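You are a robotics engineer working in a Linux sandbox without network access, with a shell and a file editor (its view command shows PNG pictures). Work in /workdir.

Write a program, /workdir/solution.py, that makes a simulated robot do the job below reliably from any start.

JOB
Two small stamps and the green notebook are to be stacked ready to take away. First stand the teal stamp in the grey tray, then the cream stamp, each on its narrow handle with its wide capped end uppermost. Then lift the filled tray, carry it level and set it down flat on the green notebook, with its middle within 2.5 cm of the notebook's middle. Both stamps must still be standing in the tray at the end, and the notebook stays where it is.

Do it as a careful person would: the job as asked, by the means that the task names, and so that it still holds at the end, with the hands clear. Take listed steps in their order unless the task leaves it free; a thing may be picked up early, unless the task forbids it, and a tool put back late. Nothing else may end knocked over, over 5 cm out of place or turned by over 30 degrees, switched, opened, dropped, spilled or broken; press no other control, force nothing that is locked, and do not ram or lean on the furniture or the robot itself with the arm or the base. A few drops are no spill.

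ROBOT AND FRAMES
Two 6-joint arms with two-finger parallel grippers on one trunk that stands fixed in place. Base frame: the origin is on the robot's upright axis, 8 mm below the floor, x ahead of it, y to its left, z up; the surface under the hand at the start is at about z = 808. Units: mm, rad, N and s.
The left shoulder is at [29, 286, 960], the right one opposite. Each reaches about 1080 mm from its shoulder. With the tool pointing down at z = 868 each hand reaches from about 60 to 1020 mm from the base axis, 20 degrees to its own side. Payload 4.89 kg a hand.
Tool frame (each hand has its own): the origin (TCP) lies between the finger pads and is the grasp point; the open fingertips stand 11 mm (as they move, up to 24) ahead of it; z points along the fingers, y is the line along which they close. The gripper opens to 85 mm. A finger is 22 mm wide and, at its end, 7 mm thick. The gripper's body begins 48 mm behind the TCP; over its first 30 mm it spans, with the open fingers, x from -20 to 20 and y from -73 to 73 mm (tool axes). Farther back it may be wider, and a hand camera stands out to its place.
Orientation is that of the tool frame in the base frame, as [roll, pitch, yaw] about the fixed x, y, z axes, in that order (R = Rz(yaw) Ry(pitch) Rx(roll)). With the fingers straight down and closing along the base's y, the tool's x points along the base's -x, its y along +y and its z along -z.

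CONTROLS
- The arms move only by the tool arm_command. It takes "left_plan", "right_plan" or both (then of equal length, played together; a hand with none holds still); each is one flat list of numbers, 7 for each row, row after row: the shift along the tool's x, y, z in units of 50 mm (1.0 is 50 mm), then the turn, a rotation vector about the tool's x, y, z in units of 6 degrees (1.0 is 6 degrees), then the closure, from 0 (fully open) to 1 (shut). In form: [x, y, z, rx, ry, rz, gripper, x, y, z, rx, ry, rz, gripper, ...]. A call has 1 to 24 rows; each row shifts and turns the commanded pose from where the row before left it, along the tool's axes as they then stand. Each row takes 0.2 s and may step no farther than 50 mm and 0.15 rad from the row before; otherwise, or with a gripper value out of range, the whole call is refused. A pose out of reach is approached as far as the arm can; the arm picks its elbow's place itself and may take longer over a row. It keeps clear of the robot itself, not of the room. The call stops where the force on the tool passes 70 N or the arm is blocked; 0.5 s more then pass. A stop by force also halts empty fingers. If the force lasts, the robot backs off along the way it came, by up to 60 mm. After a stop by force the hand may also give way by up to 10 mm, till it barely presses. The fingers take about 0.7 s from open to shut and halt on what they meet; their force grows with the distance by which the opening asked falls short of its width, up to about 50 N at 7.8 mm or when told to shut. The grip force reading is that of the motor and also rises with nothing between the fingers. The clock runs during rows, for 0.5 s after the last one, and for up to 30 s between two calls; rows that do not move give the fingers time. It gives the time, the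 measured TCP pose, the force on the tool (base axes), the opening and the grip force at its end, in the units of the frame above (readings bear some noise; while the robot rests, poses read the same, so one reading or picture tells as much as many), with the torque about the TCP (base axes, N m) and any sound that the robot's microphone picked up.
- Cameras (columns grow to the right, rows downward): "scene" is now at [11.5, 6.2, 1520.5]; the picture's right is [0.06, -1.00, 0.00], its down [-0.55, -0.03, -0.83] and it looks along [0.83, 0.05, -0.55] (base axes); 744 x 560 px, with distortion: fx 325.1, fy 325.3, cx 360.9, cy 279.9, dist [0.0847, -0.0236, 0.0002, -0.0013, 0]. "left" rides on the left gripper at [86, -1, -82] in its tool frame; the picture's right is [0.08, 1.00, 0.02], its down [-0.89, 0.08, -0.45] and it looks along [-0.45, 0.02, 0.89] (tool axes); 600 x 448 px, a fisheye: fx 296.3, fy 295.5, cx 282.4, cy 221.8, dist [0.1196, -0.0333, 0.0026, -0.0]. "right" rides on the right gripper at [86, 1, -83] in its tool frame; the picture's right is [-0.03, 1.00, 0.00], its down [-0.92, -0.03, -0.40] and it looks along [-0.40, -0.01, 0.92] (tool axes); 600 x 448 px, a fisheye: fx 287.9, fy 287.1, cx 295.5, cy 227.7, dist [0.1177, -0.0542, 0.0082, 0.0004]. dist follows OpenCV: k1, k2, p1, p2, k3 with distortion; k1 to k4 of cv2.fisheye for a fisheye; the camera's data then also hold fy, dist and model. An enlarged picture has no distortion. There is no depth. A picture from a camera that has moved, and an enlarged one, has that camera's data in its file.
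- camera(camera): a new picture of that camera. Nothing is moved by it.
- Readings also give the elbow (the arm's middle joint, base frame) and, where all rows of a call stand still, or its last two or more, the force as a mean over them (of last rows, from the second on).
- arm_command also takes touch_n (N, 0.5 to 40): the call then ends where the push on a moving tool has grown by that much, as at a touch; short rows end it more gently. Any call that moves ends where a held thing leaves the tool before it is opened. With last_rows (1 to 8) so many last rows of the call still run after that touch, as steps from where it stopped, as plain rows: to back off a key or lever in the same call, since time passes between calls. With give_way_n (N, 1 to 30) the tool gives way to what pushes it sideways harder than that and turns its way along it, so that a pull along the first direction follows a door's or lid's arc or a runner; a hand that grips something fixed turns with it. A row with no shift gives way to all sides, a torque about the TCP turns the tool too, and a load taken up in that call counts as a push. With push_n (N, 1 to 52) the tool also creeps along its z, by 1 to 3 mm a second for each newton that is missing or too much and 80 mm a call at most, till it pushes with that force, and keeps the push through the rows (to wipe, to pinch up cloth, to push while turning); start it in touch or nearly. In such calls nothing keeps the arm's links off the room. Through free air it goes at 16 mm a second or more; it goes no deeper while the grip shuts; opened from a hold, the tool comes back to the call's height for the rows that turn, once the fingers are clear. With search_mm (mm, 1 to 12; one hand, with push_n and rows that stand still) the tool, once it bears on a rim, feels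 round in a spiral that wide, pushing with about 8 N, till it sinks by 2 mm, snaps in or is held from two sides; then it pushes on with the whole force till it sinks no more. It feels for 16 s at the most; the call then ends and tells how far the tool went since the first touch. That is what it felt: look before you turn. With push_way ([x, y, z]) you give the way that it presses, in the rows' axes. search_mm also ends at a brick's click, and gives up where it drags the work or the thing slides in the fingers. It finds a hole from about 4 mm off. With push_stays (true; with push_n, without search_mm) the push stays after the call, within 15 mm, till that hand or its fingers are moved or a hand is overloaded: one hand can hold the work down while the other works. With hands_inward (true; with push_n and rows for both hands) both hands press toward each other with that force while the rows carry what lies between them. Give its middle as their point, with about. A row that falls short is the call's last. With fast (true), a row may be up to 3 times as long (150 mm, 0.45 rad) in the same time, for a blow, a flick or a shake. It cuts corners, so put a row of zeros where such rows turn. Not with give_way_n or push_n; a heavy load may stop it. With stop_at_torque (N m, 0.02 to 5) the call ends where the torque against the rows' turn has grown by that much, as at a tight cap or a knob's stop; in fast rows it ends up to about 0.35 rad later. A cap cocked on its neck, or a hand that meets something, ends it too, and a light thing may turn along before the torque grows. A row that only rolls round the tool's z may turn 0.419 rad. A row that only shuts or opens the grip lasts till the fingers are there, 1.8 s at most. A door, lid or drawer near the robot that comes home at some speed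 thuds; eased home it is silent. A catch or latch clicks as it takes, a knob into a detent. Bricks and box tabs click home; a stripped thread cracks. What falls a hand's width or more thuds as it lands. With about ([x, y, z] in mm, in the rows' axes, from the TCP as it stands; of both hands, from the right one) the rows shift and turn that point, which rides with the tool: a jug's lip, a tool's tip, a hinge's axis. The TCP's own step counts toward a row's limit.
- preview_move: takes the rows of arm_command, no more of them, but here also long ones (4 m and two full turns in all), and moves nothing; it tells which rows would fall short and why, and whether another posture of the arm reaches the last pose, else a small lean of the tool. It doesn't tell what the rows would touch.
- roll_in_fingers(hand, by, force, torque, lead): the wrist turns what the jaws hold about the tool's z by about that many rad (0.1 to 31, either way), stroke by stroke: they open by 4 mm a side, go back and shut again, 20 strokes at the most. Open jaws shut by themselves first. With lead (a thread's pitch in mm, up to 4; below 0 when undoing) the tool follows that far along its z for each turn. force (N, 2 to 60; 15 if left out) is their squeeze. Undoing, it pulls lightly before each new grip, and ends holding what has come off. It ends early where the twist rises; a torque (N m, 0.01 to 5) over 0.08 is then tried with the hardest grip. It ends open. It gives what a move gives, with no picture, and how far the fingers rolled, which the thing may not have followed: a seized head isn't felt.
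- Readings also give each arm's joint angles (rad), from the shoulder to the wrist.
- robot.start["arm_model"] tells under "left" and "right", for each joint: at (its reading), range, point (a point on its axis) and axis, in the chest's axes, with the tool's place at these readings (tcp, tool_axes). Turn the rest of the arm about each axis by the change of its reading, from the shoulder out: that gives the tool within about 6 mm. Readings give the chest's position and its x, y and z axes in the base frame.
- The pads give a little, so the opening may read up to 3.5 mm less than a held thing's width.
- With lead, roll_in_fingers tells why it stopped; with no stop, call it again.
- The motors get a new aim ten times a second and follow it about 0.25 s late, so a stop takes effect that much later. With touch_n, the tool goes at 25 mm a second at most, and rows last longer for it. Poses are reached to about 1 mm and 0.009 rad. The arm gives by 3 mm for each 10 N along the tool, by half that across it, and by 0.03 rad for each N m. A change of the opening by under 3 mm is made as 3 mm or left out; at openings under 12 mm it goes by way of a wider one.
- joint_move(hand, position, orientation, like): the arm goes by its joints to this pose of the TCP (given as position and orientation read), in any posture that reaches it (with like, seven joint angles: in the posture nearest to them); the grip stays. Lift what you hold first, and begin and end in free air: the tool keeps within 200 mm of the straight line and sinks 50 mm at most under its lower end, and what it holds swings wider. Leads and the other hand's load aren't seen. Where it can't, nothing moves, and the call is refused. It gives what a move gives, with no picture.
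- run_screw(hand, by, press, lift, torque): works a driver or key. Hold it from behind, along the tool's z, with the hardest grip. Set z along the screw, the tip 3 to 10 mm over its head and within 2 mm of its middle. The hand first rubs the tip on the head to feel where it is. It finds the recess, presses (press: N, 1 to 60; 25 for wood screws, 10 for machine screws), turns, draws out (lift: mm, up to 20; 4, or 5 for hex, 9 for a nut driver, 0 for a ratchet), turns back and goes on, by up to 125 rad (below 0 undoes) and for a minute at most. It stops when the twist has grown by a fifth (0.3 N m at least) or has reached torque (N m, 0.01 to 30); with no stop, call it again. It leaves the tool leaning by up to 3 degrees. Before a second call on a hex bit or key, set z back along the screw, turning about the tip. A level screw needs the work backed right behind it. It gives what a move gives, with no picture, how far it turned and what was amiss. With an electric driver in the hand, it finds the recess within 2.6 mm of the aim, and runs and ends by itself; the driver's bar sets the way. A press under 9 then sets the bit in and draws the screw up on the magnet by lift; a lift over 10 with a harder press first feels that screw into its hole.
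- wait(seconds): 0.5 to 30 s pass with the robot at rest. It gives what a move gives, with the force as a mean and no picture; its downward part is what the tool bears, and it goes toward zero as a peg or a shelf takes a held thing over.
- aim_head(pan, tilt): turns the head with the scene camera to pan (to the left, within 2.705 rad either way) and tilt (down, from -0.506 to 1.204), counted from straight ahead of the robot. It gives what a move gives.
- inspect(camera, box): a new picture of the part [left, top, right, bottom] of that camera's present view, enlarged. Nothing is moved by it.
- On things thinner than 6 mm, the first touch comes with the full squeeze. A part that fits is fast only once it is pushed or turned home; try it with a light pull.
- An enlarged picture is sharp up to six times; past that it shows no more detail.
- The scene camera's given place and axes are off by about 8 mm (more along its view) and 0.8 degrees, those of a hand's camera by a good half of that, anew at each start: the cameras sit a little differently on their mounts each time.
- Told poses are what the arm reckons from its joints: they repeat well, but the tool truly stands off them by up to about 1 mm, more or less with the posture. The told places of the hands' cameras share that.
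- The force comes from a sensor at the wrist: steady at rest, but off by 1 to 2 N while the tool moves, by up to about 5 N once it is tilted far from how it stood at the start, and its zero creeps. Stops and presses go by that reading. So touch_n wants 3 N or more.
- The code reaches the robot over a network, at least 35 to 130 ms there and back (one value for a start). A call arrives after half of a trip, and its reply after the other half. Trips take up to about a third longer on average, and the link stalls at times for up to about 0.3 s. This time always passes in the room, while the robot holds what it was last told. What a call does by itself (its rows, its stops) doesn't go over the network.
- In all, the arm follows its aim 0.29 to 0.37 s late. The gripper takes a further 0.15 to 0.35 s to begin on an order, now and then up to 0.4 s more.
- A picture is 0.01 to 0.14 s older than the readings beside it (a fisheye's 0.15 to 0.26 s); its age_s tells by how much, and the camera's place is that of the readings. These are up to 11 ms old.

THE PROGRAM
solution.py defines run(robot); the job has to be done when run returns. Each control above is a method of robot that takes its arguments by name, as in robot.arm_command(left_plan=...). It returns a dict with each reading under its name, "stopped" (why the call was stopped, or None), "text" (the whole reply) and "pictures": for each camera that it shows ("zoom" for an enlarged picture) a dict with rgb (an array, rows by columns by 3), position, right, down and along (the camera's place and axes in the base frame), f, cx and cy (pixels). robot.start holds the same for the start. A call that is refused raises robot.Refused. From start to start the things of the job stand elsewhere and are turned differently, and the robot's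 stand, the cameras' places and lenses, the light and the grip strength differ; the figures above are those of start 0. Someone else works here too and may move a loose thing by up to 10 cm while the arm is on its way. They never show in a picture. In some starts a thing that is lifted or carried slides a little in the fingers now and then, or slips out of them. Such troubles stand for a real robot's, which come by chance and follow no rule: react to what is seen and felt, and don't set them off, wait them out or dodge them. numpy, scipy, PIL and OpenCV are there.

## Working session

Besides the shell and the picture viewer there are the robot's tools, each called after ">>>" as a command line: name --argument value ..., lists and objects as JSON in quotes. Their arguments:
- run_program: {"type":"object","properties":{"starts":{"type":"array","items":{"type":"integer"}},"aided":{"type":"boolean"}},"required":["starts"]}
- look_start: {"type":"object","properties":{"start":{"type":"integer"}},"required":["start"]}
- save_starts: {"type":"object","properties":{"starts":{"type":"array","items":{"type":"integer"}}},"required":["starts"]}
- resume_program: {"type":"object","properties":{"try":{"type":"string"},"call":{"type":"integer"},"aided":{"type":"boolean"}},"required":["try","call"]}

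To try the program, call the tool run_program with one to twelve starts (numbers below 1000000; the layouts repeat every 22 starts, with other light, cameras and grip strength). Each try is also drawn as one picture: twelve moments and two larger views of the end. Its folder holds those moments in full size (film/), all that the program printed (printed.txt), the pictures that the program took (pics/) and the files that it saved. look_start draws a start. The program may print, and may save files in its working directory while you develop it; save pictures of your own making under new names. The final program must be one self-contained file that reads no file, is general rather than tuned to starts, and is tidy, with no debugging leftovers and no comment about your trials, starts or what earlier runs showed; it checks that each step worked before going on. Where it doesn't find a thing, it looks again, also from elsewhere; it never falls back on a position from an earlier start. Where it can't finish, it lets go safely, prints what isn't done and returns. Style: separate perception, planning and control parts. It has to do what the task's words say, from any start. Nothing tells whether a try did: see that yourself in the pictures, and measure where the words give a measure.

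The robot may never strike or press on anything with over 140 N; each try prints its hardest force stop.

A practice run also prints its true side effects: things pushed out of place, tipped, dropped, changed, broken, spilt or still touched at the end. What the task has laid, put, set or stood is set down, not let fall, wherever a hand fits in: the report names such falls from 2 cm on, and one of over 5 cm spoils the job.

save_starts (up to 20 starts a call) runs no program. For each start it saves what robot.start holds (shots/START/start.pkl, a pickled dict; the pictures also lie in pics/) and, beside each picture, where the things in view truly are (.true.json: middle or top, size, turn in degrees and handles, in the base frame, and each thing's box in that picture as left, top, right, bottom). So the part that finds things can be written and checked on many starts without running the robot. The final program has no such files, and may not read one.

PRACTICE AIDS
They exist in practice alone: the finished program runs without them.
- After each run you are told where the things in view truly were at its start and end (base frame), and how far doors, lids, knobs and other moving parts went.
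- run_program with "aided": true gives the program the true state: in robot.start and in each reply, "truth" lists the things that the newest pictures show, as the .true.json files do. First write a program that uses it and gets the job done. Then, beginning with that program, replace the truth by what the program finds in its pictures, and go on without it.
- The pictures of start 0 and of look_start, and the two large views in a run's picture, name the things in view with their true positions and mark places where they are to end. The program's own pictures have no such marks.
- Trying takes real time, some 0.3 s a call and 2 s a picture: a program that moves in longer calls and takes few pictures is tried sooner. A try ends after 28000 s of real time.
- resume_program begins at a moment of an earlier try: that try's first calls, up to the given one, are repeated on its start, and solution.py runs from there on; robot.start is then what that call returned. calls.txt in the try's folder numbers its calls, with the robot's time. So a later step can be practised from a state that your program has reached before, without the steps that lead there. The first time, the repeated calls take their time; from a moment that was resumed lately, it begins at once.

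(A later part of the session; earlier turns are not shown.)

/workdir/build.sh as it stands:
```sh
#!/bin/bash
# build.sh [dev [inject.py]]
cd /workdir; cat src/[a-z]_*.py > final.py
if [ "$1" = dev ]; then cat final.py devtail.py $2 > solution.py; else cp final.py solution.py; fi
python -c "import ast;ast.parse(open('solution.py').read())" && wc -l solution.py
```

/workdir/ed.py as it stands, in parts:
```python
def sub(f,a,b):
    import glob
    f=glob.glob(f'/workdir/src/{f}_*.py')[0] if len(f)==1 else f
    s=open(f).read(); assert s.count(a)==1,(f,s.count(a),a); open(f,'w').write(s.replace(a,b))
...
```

```bash
cd /workdir && cat src/f_desk.py src/g_plan.py
```

```text
class Desk:
    """What is known of the desk: its height, and where the things were last seen."""

    def __init__(self, height, poses=()):
        self.height = height
        self.poses = dict(poses)
        self.homes = {}  # where the things were first seen, and so where there is room for them

    def without(self, *names):
        return Desk(self.height, {k: v for k, v in self.poses.items() if k not in names})

    def inside(self, name, points):
        """How far the points lie within the outline of the tray or the notebook."""
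        size = TRAY_SIZE if name == "tray" else NOTEBOOK_SIZE
        depths = size / 2 - np.abs(self.poses[name].local(points))
        return np.minimum(depths[..., 0], depths[..., 1])

    def above_floor(self, points):
        """The points' height over the table, the notebook's cover or the tray's floor."""
        heights = points[..., 2] - self.height
        for name, top in (("notebook", NOTEBOOK_SIZE[2]), ("tray", TRAY_FLOOR)):
            if name in self.poses:
                over_it = self.poses[name].local(points)[..., 2] - top
                heights = np.where(self.inside(name, points) > 0, over_it, heights)
        return heights

    def support(self, name, point):
        """The point under this one on which the thing would rest."""
        lighter = {"notebook": ("notebook", "tray"), "tray": ("tray",)}.get(name, ())
        return point - self.without(*lighter).above_floor(point) * UP

    def room(self, points):
        """The least distance from the points to a stamp or to the tray's wall."""
        gaps = [np.inf]
        for name, pose in self.without("notebook").poses.items():
            x, y, z = pose.local(points).T
            if name == "tray":
                beside = np.abs(self.inside(name, points) - TRAY_WALL / 2) - TRAY_WALL / 2
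                beyond = z - TRAY_SIZE[2]
            else:
                beside = np.hypot(x, y) - CAP_WIDTH / 2
                beyond = np.maximum(-z, z - STAMP_HEIGHT)
            gaps.append(np.maximum(beside, beyond).min())
        return min(gaps)

    def middle(self, name):
        return self.poses[name].point(STAMP_MIDDLE * UP) if name in STAMPS else self.poses[name].p

    def place(self, name):
        return self.support(name, self.middle(name))

    def contents(self, name):
        """The stamps that are in this thing and move with it."""
        if name != "tray" or name not in self.poses:
            return []
        return [s for s in STAMPS if s in self.poses and self.inside(name, self.middle(s)) > 0]

    def move(self, name, pose):
        for stamp in self.contents(name):
            self.poses[stamp] = pose @ self.poses[name].inverse() @ self.poses[stamp]
        self.poses[name] = pose

    def note(self, name, pose):
        """Takes in a sighting. What must rest flat is set flat on its support."""
        if name in STAMPS:
            if pose.lean < UPRIGHT:
                pose = Pose(self.support(name, pose.point(STAMP_MIDDLE * UP)), np.eye(3))
        else:
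            if name in self.poses and pose.R[:, 0] @ self.poses[name].R[:, 0] < 0:
                pose = Pose(pose.p, pose.R @ turn(np.pi * UP))
            if not (name == "tray" and self.on_notebook_edge(pose)):
                pose = Pose(self.support(name, pose.p), turn(bearing(pose.R[:, 0]) * UP))
        self.homes.setdefault(name, np.append(pose.p[:2], self.height))
        self.move(name, pose)

    def on_notebook_edge(self, tray):
        if "notebook" not in self.poses:
            return False
        overlap = self.inside("notebook", tray.point(surface_points("tray"))).max()
        return overlap > -3 and self.inside("notebook", tray.p) < 10


# ======================================================================
# Planning: reach, viewpoints, grasps and the ways between them
# ======================================================================

DOWNWARD = np.diag([-1.0, 1.0, -1.0])
SWINGS = (0.0, 0.4, -0.4, 0.8, -0.8, 1.2, -1.2, 1.6, -1.6)
TILTS = np.radians(np.arange(-60, 36, 5))  # past these, the body or the camera gets too low
MARGINS = (7.0, 4.0, 2.0)  # room around the gripper, from what is wanted to the least
CARRY_HEIGHTS = (34.0, 42.0, 50.0, 62.0, 80.0)  # of the load's underside over the table
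TIP_ROOM = 2.0  # between the fingertips and a floor that they have felt


def attitude(heading, tilt):
    """The tool pointing down, closing across the heading, its tips swung ahead by tilt."""
    return Rotation.from_euler("yz", [-tilt, heading]).as_matrix() @ DOWNWARD


def tool_pose(reading, side):
    return Pose(np.array(reading[f"{side}_position"], float),
                Rotation.from_euler("xyz", reading[f"{side}_orientation"]).as_matrix())


def tool_angles(pose):
    return Rotation.from_matrix(pose.R @ DOWNWARD).as_euler("xyz")


def blend(start, end, share):
    """A tool pose between two others. The wrist never goes round through its stop."""
    angles = (1 - share) * tool_angles(start) + share * tool_angles(end)
    return Pose(start.p + share * (end.p - start.p),
                Rotation.from_euler("xyz", angles).as_matrix() @ DOWNWARD)


def by_preference(*choices):
    """All combinations, those of earlier choices first."""
    ranks = sorted(itertools.product(*(range(len(c)) for c in choices)), key=sum)
    return ([c[i] for c, i in zip(choices, rank)] for rank in ranks)


class Arm:
    """An arm's reach, with elbow and wrist bent as at the start, and its camera's gaze."""

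    def __init__(self, start, side):
        model = start["arm_model"][side]
        points, axes = np.array(model["point"]), np.array(model["axis"])
        self.base = points[0] + start["chest position"]
        self.span = sum(np.linalg.norm(np.cross(points[b] - points[a], axes[1]))
                        for a, b in ((1, 3), (3, 4)))
        self.offset = (points[6] - points[0]) @ axes[1]
        self.link = abs((points[6] - points[5]) @ axes[5])
        self.tool = abs((model["tcp"] - points[5]) @ axes[6])
        picture = start["pictures"][side]
        eye = tool_pose(start, side).inverse() @ View(picture).eye
        # In the tool frame: the camera, and the way midway from its picture's top to the fingertips.
        self.camera = eye.p
        top = eye.R @ turn([0.9 * picture["cy"] / picture["f"], 0, 0]) @ UP
        self.gaze = unit((top + unit(tip_reach(40) * UP - eye.p)) * (1, 0, 1))

    def outward(self, point):
        """The heading of the arm's plane when the wrist is over this point."""
        away = max(flat_distance(point, self.base), abs(self.offset))
        return bearing(point - self.base) - np.arcsin(self.offset / away)

    def reaches(self, pose):
        wrist = pose.point(-self.tool * UP)
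        normal = turn(self.outward(wrist) * UP)[:, 1]
        link = unit(np.cross(pose.R[:, 2], normal))
        forearm_end = wrist - self.link * link - self.offset * normal
        return (np.linalg.norm(forearm_end - self.base) < self.span - 8
                and flat_distance(wrist, self.base) > 250 and -pose.R[:, 0] @ link > np.cos(2.1))

    def parked(self):
        return Pose(self.base + (340, 0, 240), DOWNWARD)


def viewpoint(arm, centre, distance, swing, tilt, aside=0.0):
    """The tool pose in which its camera has centre in view, clear of the fingers."""
    rotation = attitude(bearing(centre - arm.base) + swing, tilt)
    return Pose(centre - rotation @ (arm.camera + distance * arm.gaze + (0, aside, 0)), rotation)


def survey_viewpoints(arm, centre):
    ways = ((380, 0, 0), (330, 1.0, 0.35), (330, 0, 0.55), (330, -0.9, 0.35), (260, 0, -0.25))
    return [viewpoint(arm, centre, *way) for way in ways]


def stereo_viewpoints(arm, centre, distance):
    """Two viewpoints side by side, as steep and as near as the arm's reach allows."""
    for tilt, more in ((0.2, 0), (0.4, 0), (0.55, 0), (0.7, 0), (0.75, 90), (0.9, 220), (-0.1, 0)):
        poses = [viewpoint(arm, centre, distance + more, 0, tilt, aside) for aside in (-50, 50)]
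        if all(arm.reaches(pose) for pose in poses):
            return poses
    return []


@dataclass
class Grasp:
    tool: Pose
    opening: float  # on the way in
    width: float  # of what is gripped
    on_floor: bool  # whether the fingertips first feel for the floor
    releases: list  # tool poses in which the thing rests where it should go, the best first

    @property
    def release_opening(self):
        return min(self.opening, self.width + 18)


@dataclass
class Transfer:
    grasp: Grasp
    lifted: Pose
    arrived: Pose
    release: Pose


def release_pose(name, thing, tool, rotation, spot):
    """The tool pose with this rotation that rests the held thing's middle on spot."""
    points = (Pose(np.zeros(3), rotation) @ tool.inverse() @ thing).point(surface_points(name))
    return Pose(spot - np.append(points.mean(0)[:2], points[:, 2].min()), rotation)


def tilts_for(change):
    """The tool's tilts from which it can tilt on by change, the best first."""
    return sorted((tilt for tilt in TILTS if TILTS[0] <= tilt + change <= TILTS[-1]),
                  key=lambda tilt: abs(tilt + change / 2 + 0.3 * abs(change) - 0.27))


def stamp_grasp(desk, aim, heading, tilt, bite, width, gap):
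    """A grasp with the fingertips bite past the point aim, or as far as the floor lets them."""
    rotation = attitude(heading, tilt)
    deepest = (desk.above_floor(aim) - TIP_ROOM - FINGER_HALF_WIDTH * abs(np.sin(tilt))) / np.cos(tilt)
    tool = Pose(aim + (min(bite, deepest) - tip_reach(width)) * rotation[:, 2], rotation)
    return Grasp(tool, width + 2 * gap, width, deepest < bite, [])


def spots_on(goal, name, desk, arm):
    """Points of the tray's floor, the notebook or the table to rest a thing on, the best first."""
    if goal == "table":
        return [desk.homes[name]] + [desk.homes[s] for s in STAMPS if name not in (s, "tray")]
    pose = desk.poses[goal]
    if goal == "notebook":
        middle = pose.point(NOTEBOOK_SIZE[2] * UP)
        return [middle, middle + 8 * unit((arm.base - middle) * (1, 1, 0))]
    # In the tray: away from the other stamp, and from the wall that is to be gripped.
    ahead, to_arm = np.copysign(1, pose.R[0, 0]), np.copysign(1, pose.R[1, 1] * arm.base[1])
    spots = [pose.point([ahead * x, -8 * to_arm, TRAY_FLOOR]) for x in (36, -36, 46, -46, 20, -20, 0)]
    others = [desk.middle(s) for s in STAMPS if s != name]
    return [spot for spot in spots if all(flat_distance(spot, other) > 45 for other in others)]


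def standing_grasps(name, desk, arm, spots):
    """Grasps across a stamp's cap from which the wrist can stand it on its handle."""
    stamp = desk.poses[name]
    axis = stamp.R[:, 2]
    if stamp.lean < UPRIGHT:
        ways = [(arm.outward(stamp.p) + swing, 0.0) for swing in SWINGS]
    else:
        ways = [(bearing(axis), stamp.lean), (bearing(-axis), -stamp.lean)]
    along_tray = wrap(bearing(desk.poses["tray"].R[:, 0]), np.pi)
    for (heading, lean), rank, bite, gap in by_preference(ways, range(8), (13, 5), (17, 9, 5)):
        for tilt in tilts_for(lean)[rank:rank + 1]:
            grasp = stamp_grasp(desk, stamp.point(CAP_MIDDLE * UP), heading, tilt, bite, CAP_WIDTH, gap)
            grasp.releases = (
                release_pose(name, stamp, grasp.tool, attitude(along_tray + swing, tilt + lean), spot)
                for spot, swing in by_preference(spots, SWINGS))
            yield grasp


def laying_grasps(name, desk, arm, spots):
    """Grasps of a fallen stamp that lay it across the arm, from where it can be stood up."""
    stamp, outward = desk.poses[name], arm.outward(desk.middle(name))
    axis = stamp.R[:, 2]
    if stamp.lean < UPRIGHT:
        return
    # Heading, change of tilt, and the height on the stamp and the width that are gripped.
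    if stamp.lean > np.pi - UPRIGHT:
        ways = [(outward + swing, tip_over, CAP_MIDDLE, CAP_WIDTH)
                for swing in SWINGS for tip_over in (LYING, -LYING)]
    else:
        ways = [(bearing(side * axis), side * (stamp.lean - LYING), CAP_MIDDLE, CAP_WIDTH)
                for side in (1, -1)]
        ways += [(bearing(side * np.cross(UP, axis)), 0.0, STAMP_HEIGHT / 2, STAMP_HEIGHT)
                 for side in (1, -1)]
    for (heading, change, height, width), rank, gap in by_preference(ways, range(8), (9, 5)):
        for tilt in tilts_for(change)[rank:rank + 1]:
            grasp = stamp_grasp(desk, stamp.point(height * UP), heading, tilt, 8, width, gap)
            grasp.releases = (
                release_pose(name, stamp, grasp.tool, attitude(
                    arm.outward(spot) + swing + heading - bearing(axis), tilt + change), spot)
                for spot, swing in by_preference(spots, SWINGS[::-1]))
            yield grasp


def tray_grasps(name, desk, arm, spots):
    """Grasps of the tray's wall near its balance point; of a long wall, if that will do."""
    tray, notebook_yaw = desk.poses[name], bearing(desk.poses["notebook"].R[:, 0])
    ways = list(by_preference(np.radians((15, 22, 28, 33, 37)), (0, -10, 10, -20, 20, -32), (20, 14)))
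    for (quarter, across), spot in itertools.product(((0, TRAY_SIZE[1]), (1, TRAY_SIZE[0])), spots):
        for (tilt, along, opening), flip, side in itertools.product(ways, (0, 2), (1, -1)):
            frame = Pose(tray.p, tray.R @ turn((quarter + flip) * np.pi / 2 * UP))
            tips = frame.point([along + 8 * np.tan(tilt), side * (across - TRAY_WALL) / 2,
                                TRAY_FLOOR + TIP_ROOM + FINGER_HALF_WIDTH * np.sin(tilt)])
            rotation = frame.R @ attitude(0, tilt)
            tool = Pose(tips - tip_reach(opening) * rotation[:, 2], rotation)
            heading = bearing(frame.R[:, 0])
            squared_up = heading + np.clip(wrap(notebook_yaw - heading, np.pi), -0.8, 0.8)
            yield Grasp(tool, opening, TRAY_WALL, True, (
                release_pose(name, tray, tool, attitude(end_heading, tilt), spot)
                for end_heading in (squared_up, heading, arm.outward(spot))))


def fits(tool, opening, desk, arm, margin):
    if not arm.reaches(tool):
        return False
    points = tool.point(gripper_points(opening))
    return desk.above_floor(points).min() > TIP_ROOM / 2 and desk.room(points) >= margin


def route(load, others, arm, grasp, release):
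    """The lowest way from grasp to release on which the load clears the other things, or None."""
    moving = np.vstack([load, gripper_points(grasp.width)[::3]])
    steps = 4 + int(flat_distance(release.p, grasp.tool.p) / 10)
    for height in CARRY_HEIGHTS:
        ends = [pose.shifted((others.height + height - pose.point(load)[:, 2].min()) * UP)
                for pose in (grasp.tool, release)]
        way = [blend(*ends, share) for share in np.linspace(0, 1, steps)]
        if not all(arm.reaches(pose) for pose in way):
            return None
        points = np.vstack([pose.point(moving) for pose in way])
        if min(others.room(points), others.above_floor(points).min()) > 9:
            return Transfer(grasp, *ends, release)
    return None


def plan_transfer(name, desk, arm, grasps, goal):
    """The first of these grasps that brings the thing to its goal with good room, or None."""
    others = desk.without(name, *desk.contents(name))
    for margin in MARGINS:
        for grasp in grasps(name, desk, arm, spots_on(goal, name, desk, arm)):
            if not fits(grasp.tool, grasp.opening, desk, arm, margin):
                continue
            load = grasp.tool.local(desk.poses[name].point(surface_points(name)))
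            for release in grasp.releases:
                if (fits(release, grasp.release_opening, others, arm, margin)
                        and others.room(release.point(load)) >= margin):
                    transfer = route(load, others, arm, grasp, release)
                    if transfer:
                        return transfer
    return None


def plan_nudge(name, desk, arm):
    """From where to where shut fingers sweep, just over the rim, to push a stamp off the wall."""
    tray = desk.poses["tray"]
    cap = tray.local(desk.poses[name].point(CAP_MIDDLE * UP))[:2]
    inward = unit(np.clip(cap, (-30, 0), (30, 0)) - cap)
    for tilt, swing in by_preference((0.0, 0.25, 0.5, 0.6), SWINGS):
        rotation = attitude(arm.outward(tray.p) + swing, tilt)
        height = TRAY_SIZE[2] + 2.5 + FINGER_HALF_WIDTH * np.sin(tilt)
        start, end = (Pose(tray.point([*(cap + by * inward), height]) - tip_reach(0) * rotation[:, 2],
                           rotation) for by in (-34, 6))
        if fits(start, 0, desk, arm, 2.0) and fits(end, 0, desk.without(name), arm, 2.0):
            return start, end
    return None
```

```bash
cd /workdir && cat src/h_control.py src/i_job.py
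```

```text
# ======================================================================
# Control: moving a hand, and taking its camera about
# ======================================================================

ROW_TIME, MAX_ROWS = 0.2, 24
TRAVEL, CARRY, LIFT, NUDGE = 230.0, 110.0, 45.0, 20.0  # top speeds, mm/s
TURN_SPEED = 0.65  # rad/s
TOUCH = 3.5  # N
FIRM_GRIP = 12.0  # N
HOVER = 50.0


class Setback(Exception):
    """A step didn't go as planned; after a new look it can be tried again."""


class Stuck(Exception):
    """There is no way to go on."""


class Hand:
    """One hand. Rows go on from the commanded pose, which is therefore kept here as aim."""

    def __init__(self, robot, side):
        self.robot, self.side = robot, side
        self.arm = Arm(robot.start, side)
        self.reading = robot.start
        self.aim, self.opening = self.pose, FULL_OPENING
        self.held_width = None

    @property
    def pose(self):
        return tool_pose(self.reading, self.side)

    @property
    def width(self):
        return self.reading[f"{self.side}_grip_width"]

    def view(self):
        picture = self.robot.camera(camera=self.side)["pictures"][self.side]
        fingers = [self.pose.point(box_points(box, 12.0)) for box in finger_boxes(self.width)]
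        return View(picture).behind(fingers, 12)

    def play(self, steps, **options):
        """Goes through (pose, opening) steps, a row each. Tells whether it got to the end."""
        for first in range(0, len(steps), MAX_ROWS):
            plan = []
            for pose, opening in steps[first:first + MAX_ROWS]:
                step = self.aim.inverse() @ pose
                plan += [*step.p / 50, *np.degrees(rotation_vector(step.R)) / 6,
                         1 - opening / FULL_OPENING]
                self.aim, self.opening = pose, opening
            options[f"{self.side}_plan"] = [float(value) for value in plan]
            self.reading = self.robot.arm_command(**options)
            if self.reading["stopped"]:
                self.aim = self.pose
            if self.held_width and not self.grips(self.held_width):
                self.held_width = None
                raise Setback("it slipped out of the fingers")
            if self.reading["stopped"]:
                return False
        return True

    def move(self, target, speed, opening=None):
        """A straight move that starts and ends softly, and comes to rest."""
        start, opening = self.aim, self.opening if opening is None else opening
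        seconds = np.pi / 2 * max(np.linalg.norm(target.p - start.p) / speed, ROW_TIME,
                                  np.linalg.norm(tool_angles(target) - tool_angles(start)) / TURN_SPEED)
        legs = int(np.ceil(seconds / ROW_TIME / (MAX_ROWS - 1)))
        rows = int(np.ceil(seconds / ROW_TIME / legs))
        eased = np.append((1 - np.cos(np.pi * np.arange(1, rows + 1) / rows)) / 2, 1.0)
        for leg in range(legs):
            if not self.play([(blend(start, target, share), opening) for share in (leg + eased) / legs]):
                raise Setback(f"the {self.side} arm was stopped on its way")

    def rise(self, by, speed=CARRY):
        self.move(self.aim.shifted(by * UP), speed)

    def lower(self, target, beyond):
        """Sinks to the target, and up to beyond past it, until it touches something.

        Gives the height over the target at which it touched, or None.
        A touch well before the target counts only if it is felt twice.
        """
        last = np.inf
        while True:
            top = self.aim.p[2] - target.p[2]
            heights = [*np.arange(top - 2, 7, -4.5), *np.arange(min(top - 1, 5), -beyond, -1.25), -beyond]
            if self.play([(target.shifted(h * UP), self.opening) for h in heights], touch_n=TOUCH):
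                return None
            height = self.aim.p[2] - target.p[2]
            if height < 3 or height > last - 2:
                return height
            last = height

    def set_fingers(self, opening):
        steps = np.linspace(self.opening, opening, 1 + int(np.ceil(abs(opening - self.opening) / 14)))
        self.play([(self.aim, w) for w in (*steps[1:], opening, opening)])

    def grips(self, width):
        return max(width - 4.5, 1.0) < self.width < width + 5

    def grip(self, width):
        """Shuts on a thing of this width, and checks by width and force that it has it."""
        for _ in range(2):
            self.set_fingers(width + 10)
            self.set_fingers(max(width - 7, 0.0))
            if self.grips(width) and self.reading[f"{self.side}_finger_force"] > FIRM_GRIP:
                self.held_width = width
                return
        self.set_fingers(min(self.width + 14, FULL_OPENING))
        raise Setback("the fingers got no firm hold of it")

    def release(self, opening):
        self.held_width = None
        self.set_fingers(opening)

    def withdraw(self):
        """Sets what it holds down on whatever lies below, lets go and rises clear."""
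        if self.held_width:
            with contextlib.suppress(Setback):
                self.lower(self.aim, CARRY_HEIGHTS[-1])
                self.release(self.held_width + 14)
        with contextlib.suppress(Setback):
            self.rise(HOVER)


class Scout:
    """Takes a hand's camera about the desk, and notes on it where the things are."""

    DISTANCES = {"teal": 190, "cream": 190, "tray": 220, "notebook": 300}
    LOOKOUTS = ((620, 0), (620, -320), (850, -280), (900, 50), (750, 300), (550, 300))

    def __init__(self, hand, desk):
        """Surveys the desk ahead of the arm, which also calibrates the camera."""
        self.hand, self.desk = hand, desk
        self.doubted = []
        for x, y in ((650, 100), (600, 0), (680, 220)):
            centre = np.array([x, np.copysign(y, hand.arm.base[1]), desk.height])
            views = [hand.view() for _ in self.visit(survey_viewpoints(hand.arm, centre))]
            self.palette = Palette(views[0], level_grid(centre + (100, 0, 0), (250, 400), 8))
            calibration = calibrate([self.palette.paint(view) for view in views], centre)
            if calibration:
                self.mount, desk.height = calibration
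                views = [view.remounted(self.mount) for view in views]
                for name in ("notebook", "tray", *STAMPS):
                    if name not in desk.poses:
                        self.spot(name, views, np.array([800, 0, desk.height]), (420, 600))
                return
        raise Stuck("the desk's top could not be made out")

    def visit(self, poses):
        for pose in poses:
            self.hand.move(pose, TRAVEL)
            yield pose

    def look(self):
        return self.palette.paint(self.hand.view()).remounted(self.mount)

    def look_at(self, centre, distance):
        poses = stereo_viewpoints(self.hand.arm, centre, distance)
        poses.sort(key=lambda pose: flat_distance(pose.p, self.hand.aim.p))
        return [self.look() for _ in self.visit(poses)]

    def unobstructed(self, name, views):
        """For the notebook, the views less what the tray hides."""
        if name != "notebook" or "tray" not in self.desk.poses:
            return views
        parts = [self.desk.poses[thing].point(part)
                 for thing in ("tray", *self.desk.contents("tray")) for part in SHAPES[thing]]
        return [view.behind(parts, 6) for view in views]

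    def spot(self, name, views, centre, half, freedom=FLAT):
        """Notes the thing if these views show it around centre, and tells whether they do."""
        sighting = views and find(name, self.unobstructed(name, views), centre, half, freedom)
        if sighting:
            self.desk.note(name, sighting.pose)
        return bool(sighting)

    def leads(self, name):
        """Places where a thing may be: where it last was, then what wider looks turn up."""
        places = [np.array([x, y, self.desk.height]) for x, y in self.LOOKOUTS]
        if name in self.desk.poses:
            places.insert(0, self.desk.place(name))
            places.sort(key=lambda place: flat_distance(place, self.desk.place(name)))
            yield self.desk.place(name)
        for place in places:
            if self.spot(name, self.look_at(place, 320), place, 280, FLAT_ANY_HEIGHT):
                yield self.desk.place(name)

    def locate(self, name):
        """Measures a thing's pose from two close views, and gives those views."""
        for place in self.leads(name):
            for _ in range(3):
                views = self.look_at(place, self.DISTANCES[name])
                if not self.spot(name, views, place, 140, FLAT if name == "notebook" else FREE):
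                    break
                if flat_distance(self.desk.place(name), place) < 40:
                    return views
                place = self.desk.place(name)
        raise Stuck(f"the {LABELS[name]} was not found")

    def glance(self, name):
        """One view from where the hand is, and the fit of the thing from its noted pose."""
        views = self.unobstructed(name, [self.look()])
        return views, fit(name, self.desk.poses[name], views, FLAT)

    def confirm(self, name):
        """Checks that the thing which the hand is about to take is still in its place.

        A view that grazes the desk can't tell. Nor can one that doubted this same place
        before, since two close views have then found the thing there again.
        """
        noted = self.desk.middle(name)
        views, sighting = self.glance(name)
        if unit(views[0].eye.p - noted)[2] < 0.4:
            return
        if any(flat_distance(noted, place) < 4 for place in self.doubted):
            return
        if sighting.score < 0.35 or flat_distance(sighting.pose.p, self.desk.poses[name].p) > 7:
            self.doubted.append(noted)
            raise Setback("it was no longer in its place")

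    def displacement(self, name):
        """The move that a thing is seen to have made since it was noted, or None."""
        before = self.desk.poses[name]
        views, near = self.glance(name)
        anywhere = find(name, views, before.p, 130)
        best = anywhere if anywhere and anywhere.score > near.score + 0.1 else near
        if not best.good or flat_distance(best.pose.p, before.p) < 10:
            return None
        self.desk.note(name, best.pose)
        return self.desk.poses[name] @ before.inverse()


# ======================================================================
# The job
# ======================================================================

STEPS = {"teal": "stand the teal stamp in the tray",
         "cream": "stand the cream stamp in the tray",
         "tray": "set the filled tray on the notebook"}
ROUGH_DESK_HEIGHT = 800.0  # only to aim the first views, which then measure it
CENTRED = 16.0  # the 25 mm that are asked, less what a measurement may be off
LEVEL = np.radians(3.5)
MAX_ROUNDS = 18


class Job:
    def __init__(self, robot):
        self.hand, self.spare = Hand(robot, "left"), Hand(robot, "right")
        self.desk = Desk(ROUGH_DESK_HEIGHT)
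        self.scouts = {}
        self.done = []

    @property
    def scout(self):
        return self.scouts[self.hand]

    @property
    def remaining(self):
        return [name for name in STEPS if name not in self.done]

    def carry_out(self):
        self.take_up_work()
        for _ in range(MAX_ROUNDS):
            if not self.remaining:
                return
            name = self.remaining[0]
            try:
                finished = self.work_on(name)
            except Setback as setback:
                print(f"Trying again to {STEPS[name]}: {setback}.")
                self.hand.withdraw()
                finished = False
            self.review(self.done + [name] if finished else self.done)

    def take_up_work(self):
        self.spare.move(self.spare.arm.parked(), TRAVEL)
        if self.hand not in self.scouts:
            self.scouts[self.hand] = Scout(self.hand, self.desk)
        for name in ("notebook", "tray", *STAMPS):
            if name not in self.desk.poses:
                self.scout.locate(name)

    def review(self, steps):
        """Looks these steps over. One that doesn't hold is to do again, as are later ones."""
        views = self.scout.locate("tray")
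        for name in self.desk.contents("tray"):
            if not self.scout.spot(name, views, self.desk.middle("tray"), 90, FREE):
                self.scout.locate(name)
        if "tray" in steps:
            self.scout.locate("notebook")
        self.done = list(itertools.takewhile(self.holds, steps))

    def holds(self, name):
        pose = self.desk.poses[name]
        if name == "tray":
            return pose.lean < LEVEL and flat_distance(pose.p, self.desk.middle("notebook")) < CENTRED
        return pose.lean < UPRIGHT and name in self.desk.contents("tray")

    def work_on(self, name):
        """Does the step and gives True, or only clears the way for it and gives False."""
        if name == "tray":
            self.scout.locate("notebook")
            if self.transfer("tray", tray_grasps, "notebook"):
                return True
            raise Stuck("neither hand can bring the tray to the notebook")
        if self.desk.poses["tray"].lean > LEVEL and self.transfer("tray", tray_grasps, "table"):
            return False
        self.scout.locate(name)
        fallen = [stamp for stamp in self.desk.contents("tray") if not self.holds(stamp)]
        if fallen in ([], [name]) and self.transfer(name, standing_grasps, "tray"):
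            return True
        if self.clear_the_way(name, fallen):
            return False
        raise Stuck(f"neither hand can stand the {LABELS[name]} in the tray")

    def clear_the_way(self, name, fallen):
        """Makes one move toward freeing a stamp that can't be stood up from where it lies."""
        for stamp in dict.fromkeys(fallen + self.desk.contents("tray") if fallen else [name]):
            if any(self.transfer(stamp, grasps, "table") for grasps in (standing_grasps, laying_grasps)):
                return True
        carried_off = flat_distance(self.desk.middle("tray"), self.desk.homes["tray"]) > 120
        return ((carried_off and self.transfer("tray", tray_grasps, "table"))
                or any(self.nudge(stamp) for stamp in fallen))

    def transfer(self, name, grasps, goal):
        """Moves a thing with the hand at work or else the other; False if neither can."""
        plan = plan_transfer(name, self.desk, self.hand.arm, grasps, goal)
        if not plan:
            plan = plan_transfer(name, self.desk, self.spare.arm, grasps, goal)
            if not plan:
                return False
            self.hand, self.spare = self.spare, self.hand
            self.take_up_work()
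        self.pick(name, plan.grasp)
        hold = self.hand.aim.inverse() @ self.desk.poses[name]
        try:
            self.hand.move(plan.lifted, LIFT)
            self.hand.move(plan.arrived, CARRY)
            self.desk.move(name, self.hand.aim @ hold)
            self.set_down(plan, goal)
        finally:
            self.desk.move(name, self.hand.aim @ hold)
        self.hand.rise(HOVER)
        return True

    def pick(self, name, grasp):
        hand = self.hand
        hand.move(grasp.tool.shifted(HOVER * UP), TRAVEL, grasp.opening)
        self.scout.confirm(name)
        touched = hand.lower(grasp.tool, 10.0 if grasp.on_floor else 0.0)
        if touched is not None:
            if touched > 5:
                raise Setback("the fingers met something on the way to it")
            hand.rise(TIP_ROOM)
        self.scout.confirm(name)
        hand.grip(grasp.width)

    def set_down(self, plan, goal):
        """Lowers the load by touch and lets go. If the touch is amiss, takes the load back."""
        hand, release = self.hand, plan.release
        moved = goal != "table" and self.scout.displacement(goal)
        if moved and hand.arm.reaches(moved @ release):
            release = moved @ release
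            hand.move(moved @ plan.arrived, CARRY)
        touched = hand.lower(release, 18.0)
        if touched is None or not -8 < touched < 15:
            hand.rise(max(plan.arrived.p[2] - hand.aim.p[2], 15), LIFT)
            hand.move(plan.lifted.shifted((hand.aim.p - plan.arrived.p) * UP), CARRY)
            raise Setback("its place was not felt where it was seen")
        hand.release(plan.grasp.release_opening)

    def nudge(self, name):
        """Pushes a stamp out of a corner of the tray; False if that can't be done."""
        sweep = plan_nudge(name, self.desk, self.hand.arm)
        if sweep:
            start, end = sweep
            self.hand.move(start.shifted(HOVER * UP), TRAVEL, 0.0)
            if self.hand.lower(start, 0.0) is not None:
                raise Setback("the fingers met something on the way to it")
            self.hand.move(end, NUDGE)
            self.hand.rise(HOVER)
        return bool(sweep)

    def clear_hands(self):
        self.hand.withdraw()
        self.hand.move(self.hand.arm.parked(), TRAVEL, FULL_OPENING)


def run(robot):
    job = Job(robot)
    try:
        job.carry_out()
    except (Stuck, Setback, robot.Refused) as reason:
        print(f"Stopping: {reason}.")
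    finally:
        with contextlib.suppress(Setback, robot.Refused):
            job.clear_hands()
    for name in job.remaining:
        print(f"Not done: {STEPS[name]}.")
```

```bash
cd /workdir && cat devtail.py inj1.py summ.py ed.py
```

```text
# ---------------- development wrapper (not part of the final program) ----------------
import pickle as _pk, time as _time, sys as _sys, traceback as _tb
_TN={'teal':'teal stamp','cream':'cream stamp','tray':'grey stamp tray','notebook':'green notebook'}
_HZ={'teal':16,'cream':16,'tray':11,'notebook':6.5}
_S=dict(truth={},last='',data=[],t=0)
def _log(*a):
    with open('log.txt','a') as f: print(*a,file=f)
def _stack():
    f=_sys._getframe(1); o=[]
    while f:
        n=f.f_code.co_name
        if n=='run': break
        if n[0] not in '_<' and n not in('play','carry_out','arm_command','camera','view','transfer','work_on'): o.append(n)
        f=f.f_back
    return '.'.join(o[::-1])
def _tr(r):
    if 'truth' in r:
        _S['truth'].update({t['name']:t for t in r['truth'] if 'centre' in t}); T=_S['truth']
        t=' | '.join(f"{k} {[int(x) for x in T[n]['centre']]} y{T[n]['yaw']:.0f} t{T[n]['tilt']}" for k,n in _TN.items() if n in T)
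        if t!=_S['last']: _log('      TRUE',t); _S['last']=t
def _rep(n,s):
    if not s: return f'{n} NONE'
    c=s.pose.point([0,0,_HZ[n]]); t=_S['truth'].get(_TN[n])
    e=f" err {np.round(c-t['centre']).astype(int).tolist()} T{t['tilt']}" if t else ''
    return f"{n} {np.round(c).astype(int).tolist()} L{np.degrees(s.pose.lean):.0f} s{s.score:.2f} v{s.seen:.2f}"+e
class _Robot:
    def __init__(s,r): s.r=r; s.start=r.start; s.Refused=r.Refused; _tr(r.start)
    def __getattr__(s,k): return getattr(s.r,k)
    def arm_command(s,**kw):
        r=s.r.arm_command(**kw); h='left' if 'left_plan' in kw else 'right'; _S['reading']={k:v for k,v in r.items() if k not in('pictures','truth','text')}
        extra=[l[:70] for l in r['text'].split('\n') if not l.startswith(('left','right','time','chest','head'))]
        _log(f"{r['time_s']:5.1f} {h[0]} {_stack():28s} {r[h+'_position']} F {r[h+'_contact_force']} w {r[h+'_grip_width']} gf {r[h+'_finger_force']}",*extra)
        _tr(r); return r
    def camera(s,camera):
        r=s.r.camera(camera=camera); _tr(r); p=dict(r['pictures'][camera]); p['rgb']=cv2.imencode('.png',p['rgb'])[1]
        _S['data'].append(dict(tag=_stack(),cam=camera,pic=p,truth=dict(_S['truth']),reading=_S['reading'],known={k:(v.p,v.R) for k,v in _S['job'].desk.poses.items()}))
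        _log('      PIC',len(_S['data'])-1); return r
def _wrap(owner,name,after):
    f=owner[name] if isinstance(owner,dict) else getattr(owner,name)
    def _g(*a,**k):
        t=_time.process_time(); o=f(*a,**k); _log('     ',name.upper(),after(o,*a),f'({_time.process_time()-t:.1f}s)'); return o
    if isinstance(owner,dict): owner[name]=_g
    else: setattr(owner,name,_g)
def _pp(p): return f"{np.round(p.p).astype(int).tolist()} {np.round(np.degrees(tool_angles(p))*[1,-1,1]).astype(int).tolist()}"
_wrap(globals(),'find',lambda o,n,*a:_stack()+' '+_rep(n,o))
def _cal(o,*a):
    _S['data'][-1]['cal']=o and (o[0].p,o[0].R,o[1])
    return o and f"{np.round(o[0].p,1)} {np.round(np.degrees(rotation_vector(o[0].R)),2)} z {o[1]:.1f}"
_wrap(globals(),'calibrate',_cal)
_wrap(globals(),'plan_transfer',lambda o,n,d,a,g,goal:f"{n} {g.__name__} {goal} {a.base[1]:.0f} "+(f"{_pp(o.grasp.tool)} o{o.grasp.opening} room {d.room(o.grasp.tool.point(gripper_points(o.grasp.opening))):.1f} lift {o.lifted.p[2]-o.grasp.tool.p[2]:.0f} -> {_pp(o.release)}" if o else 'NONE'))
_wrap(Scout,'glance',lambda o,s,n:_stack()+' '+_rep(n,o[1]))
_wrap(Hand,'lower',lambda o,*a:_stack()+(' None' if o is None else f' {o:.1f}'))
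_init=Job.__init__
def _ji(s,r): _init(s,r); _S['job']=s
Job.__init__=_ji
_run=run
def run(robot):
    try:
        R=_Robot(robot)
        if '_inject' in globals(): _inject(R)
        _run(R)
    except BaseException: _log(_tb.format_exc()); raise
    finally: _pk.dump(_S['data'],open('data.pkl','wb'))

def _inject(R):
    """Drops things, tips them over, and falsifies noted places (as if they had been moved)."""
    seed=int(R.start['pictures']['left']['f']*10+R.start['pictures']['right']['cx']*10)+SEED
    rng=np.random.default_rng(seed); mode=MODES[rng.integers(len(MODES))]; _log('INJECT',mode); print('INJECT',mode)
    st=dict(name=None,left=1)
    pick=Job.pick
    def _pick(s,name,g): st['name']=name; return pick(s,name,g)
    Job.pick=_pick
    kind,who=mode.split()
    mv=Hand.move
    def _move(s,target,speed,opening=None):
        if st['left'] and st['name']==who and s.held_width and speed==CARRY and kind in('drop','tip','tipin'):
            st['left']-=1
            share={'drop':rng.uniform(.05,1),'tip':rng.uniform(0,.3),'tipin':1}[kind]
            p=blend(s.aim,target,share)
            if kind!='drop':
                p=p.shifted(UP*12); mv(s,p,speed)
                p=Pose(p.p+[0,rng.uniform(-10,22),0],attitude(s.arm.outward(p.p)+rng.uniform(-1.9,1.9),-.45))
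                if not s.arm.reaches(p): p=Pose(p.p,attitude(s.arm.outward(p.p)+rng.choice([-1.8,1.8]),-.45))
                mv(s,p,speed); p=p.shifted(-UP*28)
            mv(s,p,speed); s.play([(s.aim,s.held_width+12)]*3)
        return mv(s,target,speed,opening)
    Hand.move=_move
    if kind in('moved','dest'):
        tr=Job.transfer
        def _transfer(s,name,grasps,destination=None):
            if st['left'] and name==who:
                st['left']-=1; k=name if kind=='moved' else destination; p=s.desk.poses[k]; a=rng.uniform(0,6.28)
                d=rng.uniform(15,90)*np.array([np.cos(a),np.sin(a),0]); _log('SHIFT',k,d)
                s.desk.move(k,p.turned(rng.uniform(-.3,.3)*UP,p.p).shifted(d))
            return tr(s,name,grasps,destination)
        Job.transfer=_transfer
import sys,glob,re,numpy as np
for d in sorted(glob.glob(f'runs/{sys.argv[1]}*'),key=lambda d:(d[:8],int(re.findall(r'\d+',d)[1]))):
    L=open(d+'/log.txt').read().split('\n'); P=open(d+'/printed.txt').read().strip().replace('\n',' / ')
    P=re.sub(r'Trying again to (?:stand the|set the filled) (\w+)[^:]*: ',r'\1:',P.split('Traceback')[0]).replace('it slipped out of the fingers.','slip').replace('it was no longer in its place.','gone')[:260]
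    T=[{m[0]:(np.array(eval(m[1])),int(m[2]),int(m[3])) for m in re.findall(r'(\w+) (\[[^\]]*\]) y(-?\d+) t(\d+)',l)} for l in L if 'TRUE' in l]
    o=d[5:]
    if T:
        e=T[-1]; off=np.linalg.norm((e['tray'][0]-e['notebook'][0])[:2])
        ok=off<25 and all(e[k][2]<3 for k in e) and all(np.linalg.norm((e[k][0]-e['tray'][0])[:2])<75 and 7<=e[k][0][2]-e['tray'][0][2]<=11 for k in('teal','cream'))
        n0=[t for t in T if 'notebook' in t][0]
        o+=f" {'OK' if ok else 'FAIL'} off{off:.0f} nb{np.linalg.norm(e['notebook'][0]-n0['notebook'][0]):.0f} tilt{max(t['tray'][2] for t in T if 'tray' in t)}"
    for k in('teal','cream','tray','notebook'):
        for w in('FIND','GLANCE'):
            m=[re.search(rf' {k} \[.*? s([\d.-]+) v([\d.]+)(?: err (\[.*?\]))?',l) for l in L if w in l and not(w=='FIND' and 'displ' in l)]; m=[x for x in m if x]
            if m: o+=(f" | {k[:2]}" if w=='FIND' else ' g')+f"{min(float(x[1]) for x in m):.2f}"[1:]+(f"/{max(np.linalg.norm(eval(x[3])) for x in m if x[3]):.0f}" if T else '')
    t=[l for l in L if re.match(r' *\d+\.\d [lr] ',l)][-1].split()[0]
    print(o,'| none',sum('NONE' in l and 'displ' not in l for l in L),f't{t}',P,'EXC' if any('Traceback' in l for l in L) else '')
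def sub(f,a,b):
    import glob
    f=glob.glob(f'/workdir/src/{f}_*.py')[0] if len(f)==1 else f
    s=open(f).read(); assert s.count(a)==1,(f,s.count(a),a); open(f,'w').write(s.replace(a,b))
def cut(f,a,b,new):
    import glob
    f=glob.glob(f'/workdir/src/{f}_*.py')[0]
    s=open(f).read(); i=s.index(a); j=s.index(b,i+1) if b else len(s); open(f,'w').write(s[:i]+new+s[j:])
```

```bash
cd /workdir && python - <<'E'
from ed import *
sub('i','MAX_ROUNDS = 18','MAX_ROUNDS = 20')
E
(cat inj1.py; echo "SEED=0; MODES=['tipin teal','tipin cream','drop tray']") > inj.py; ./build.sh dev inj.py
```

```text
1343 solution.py
```

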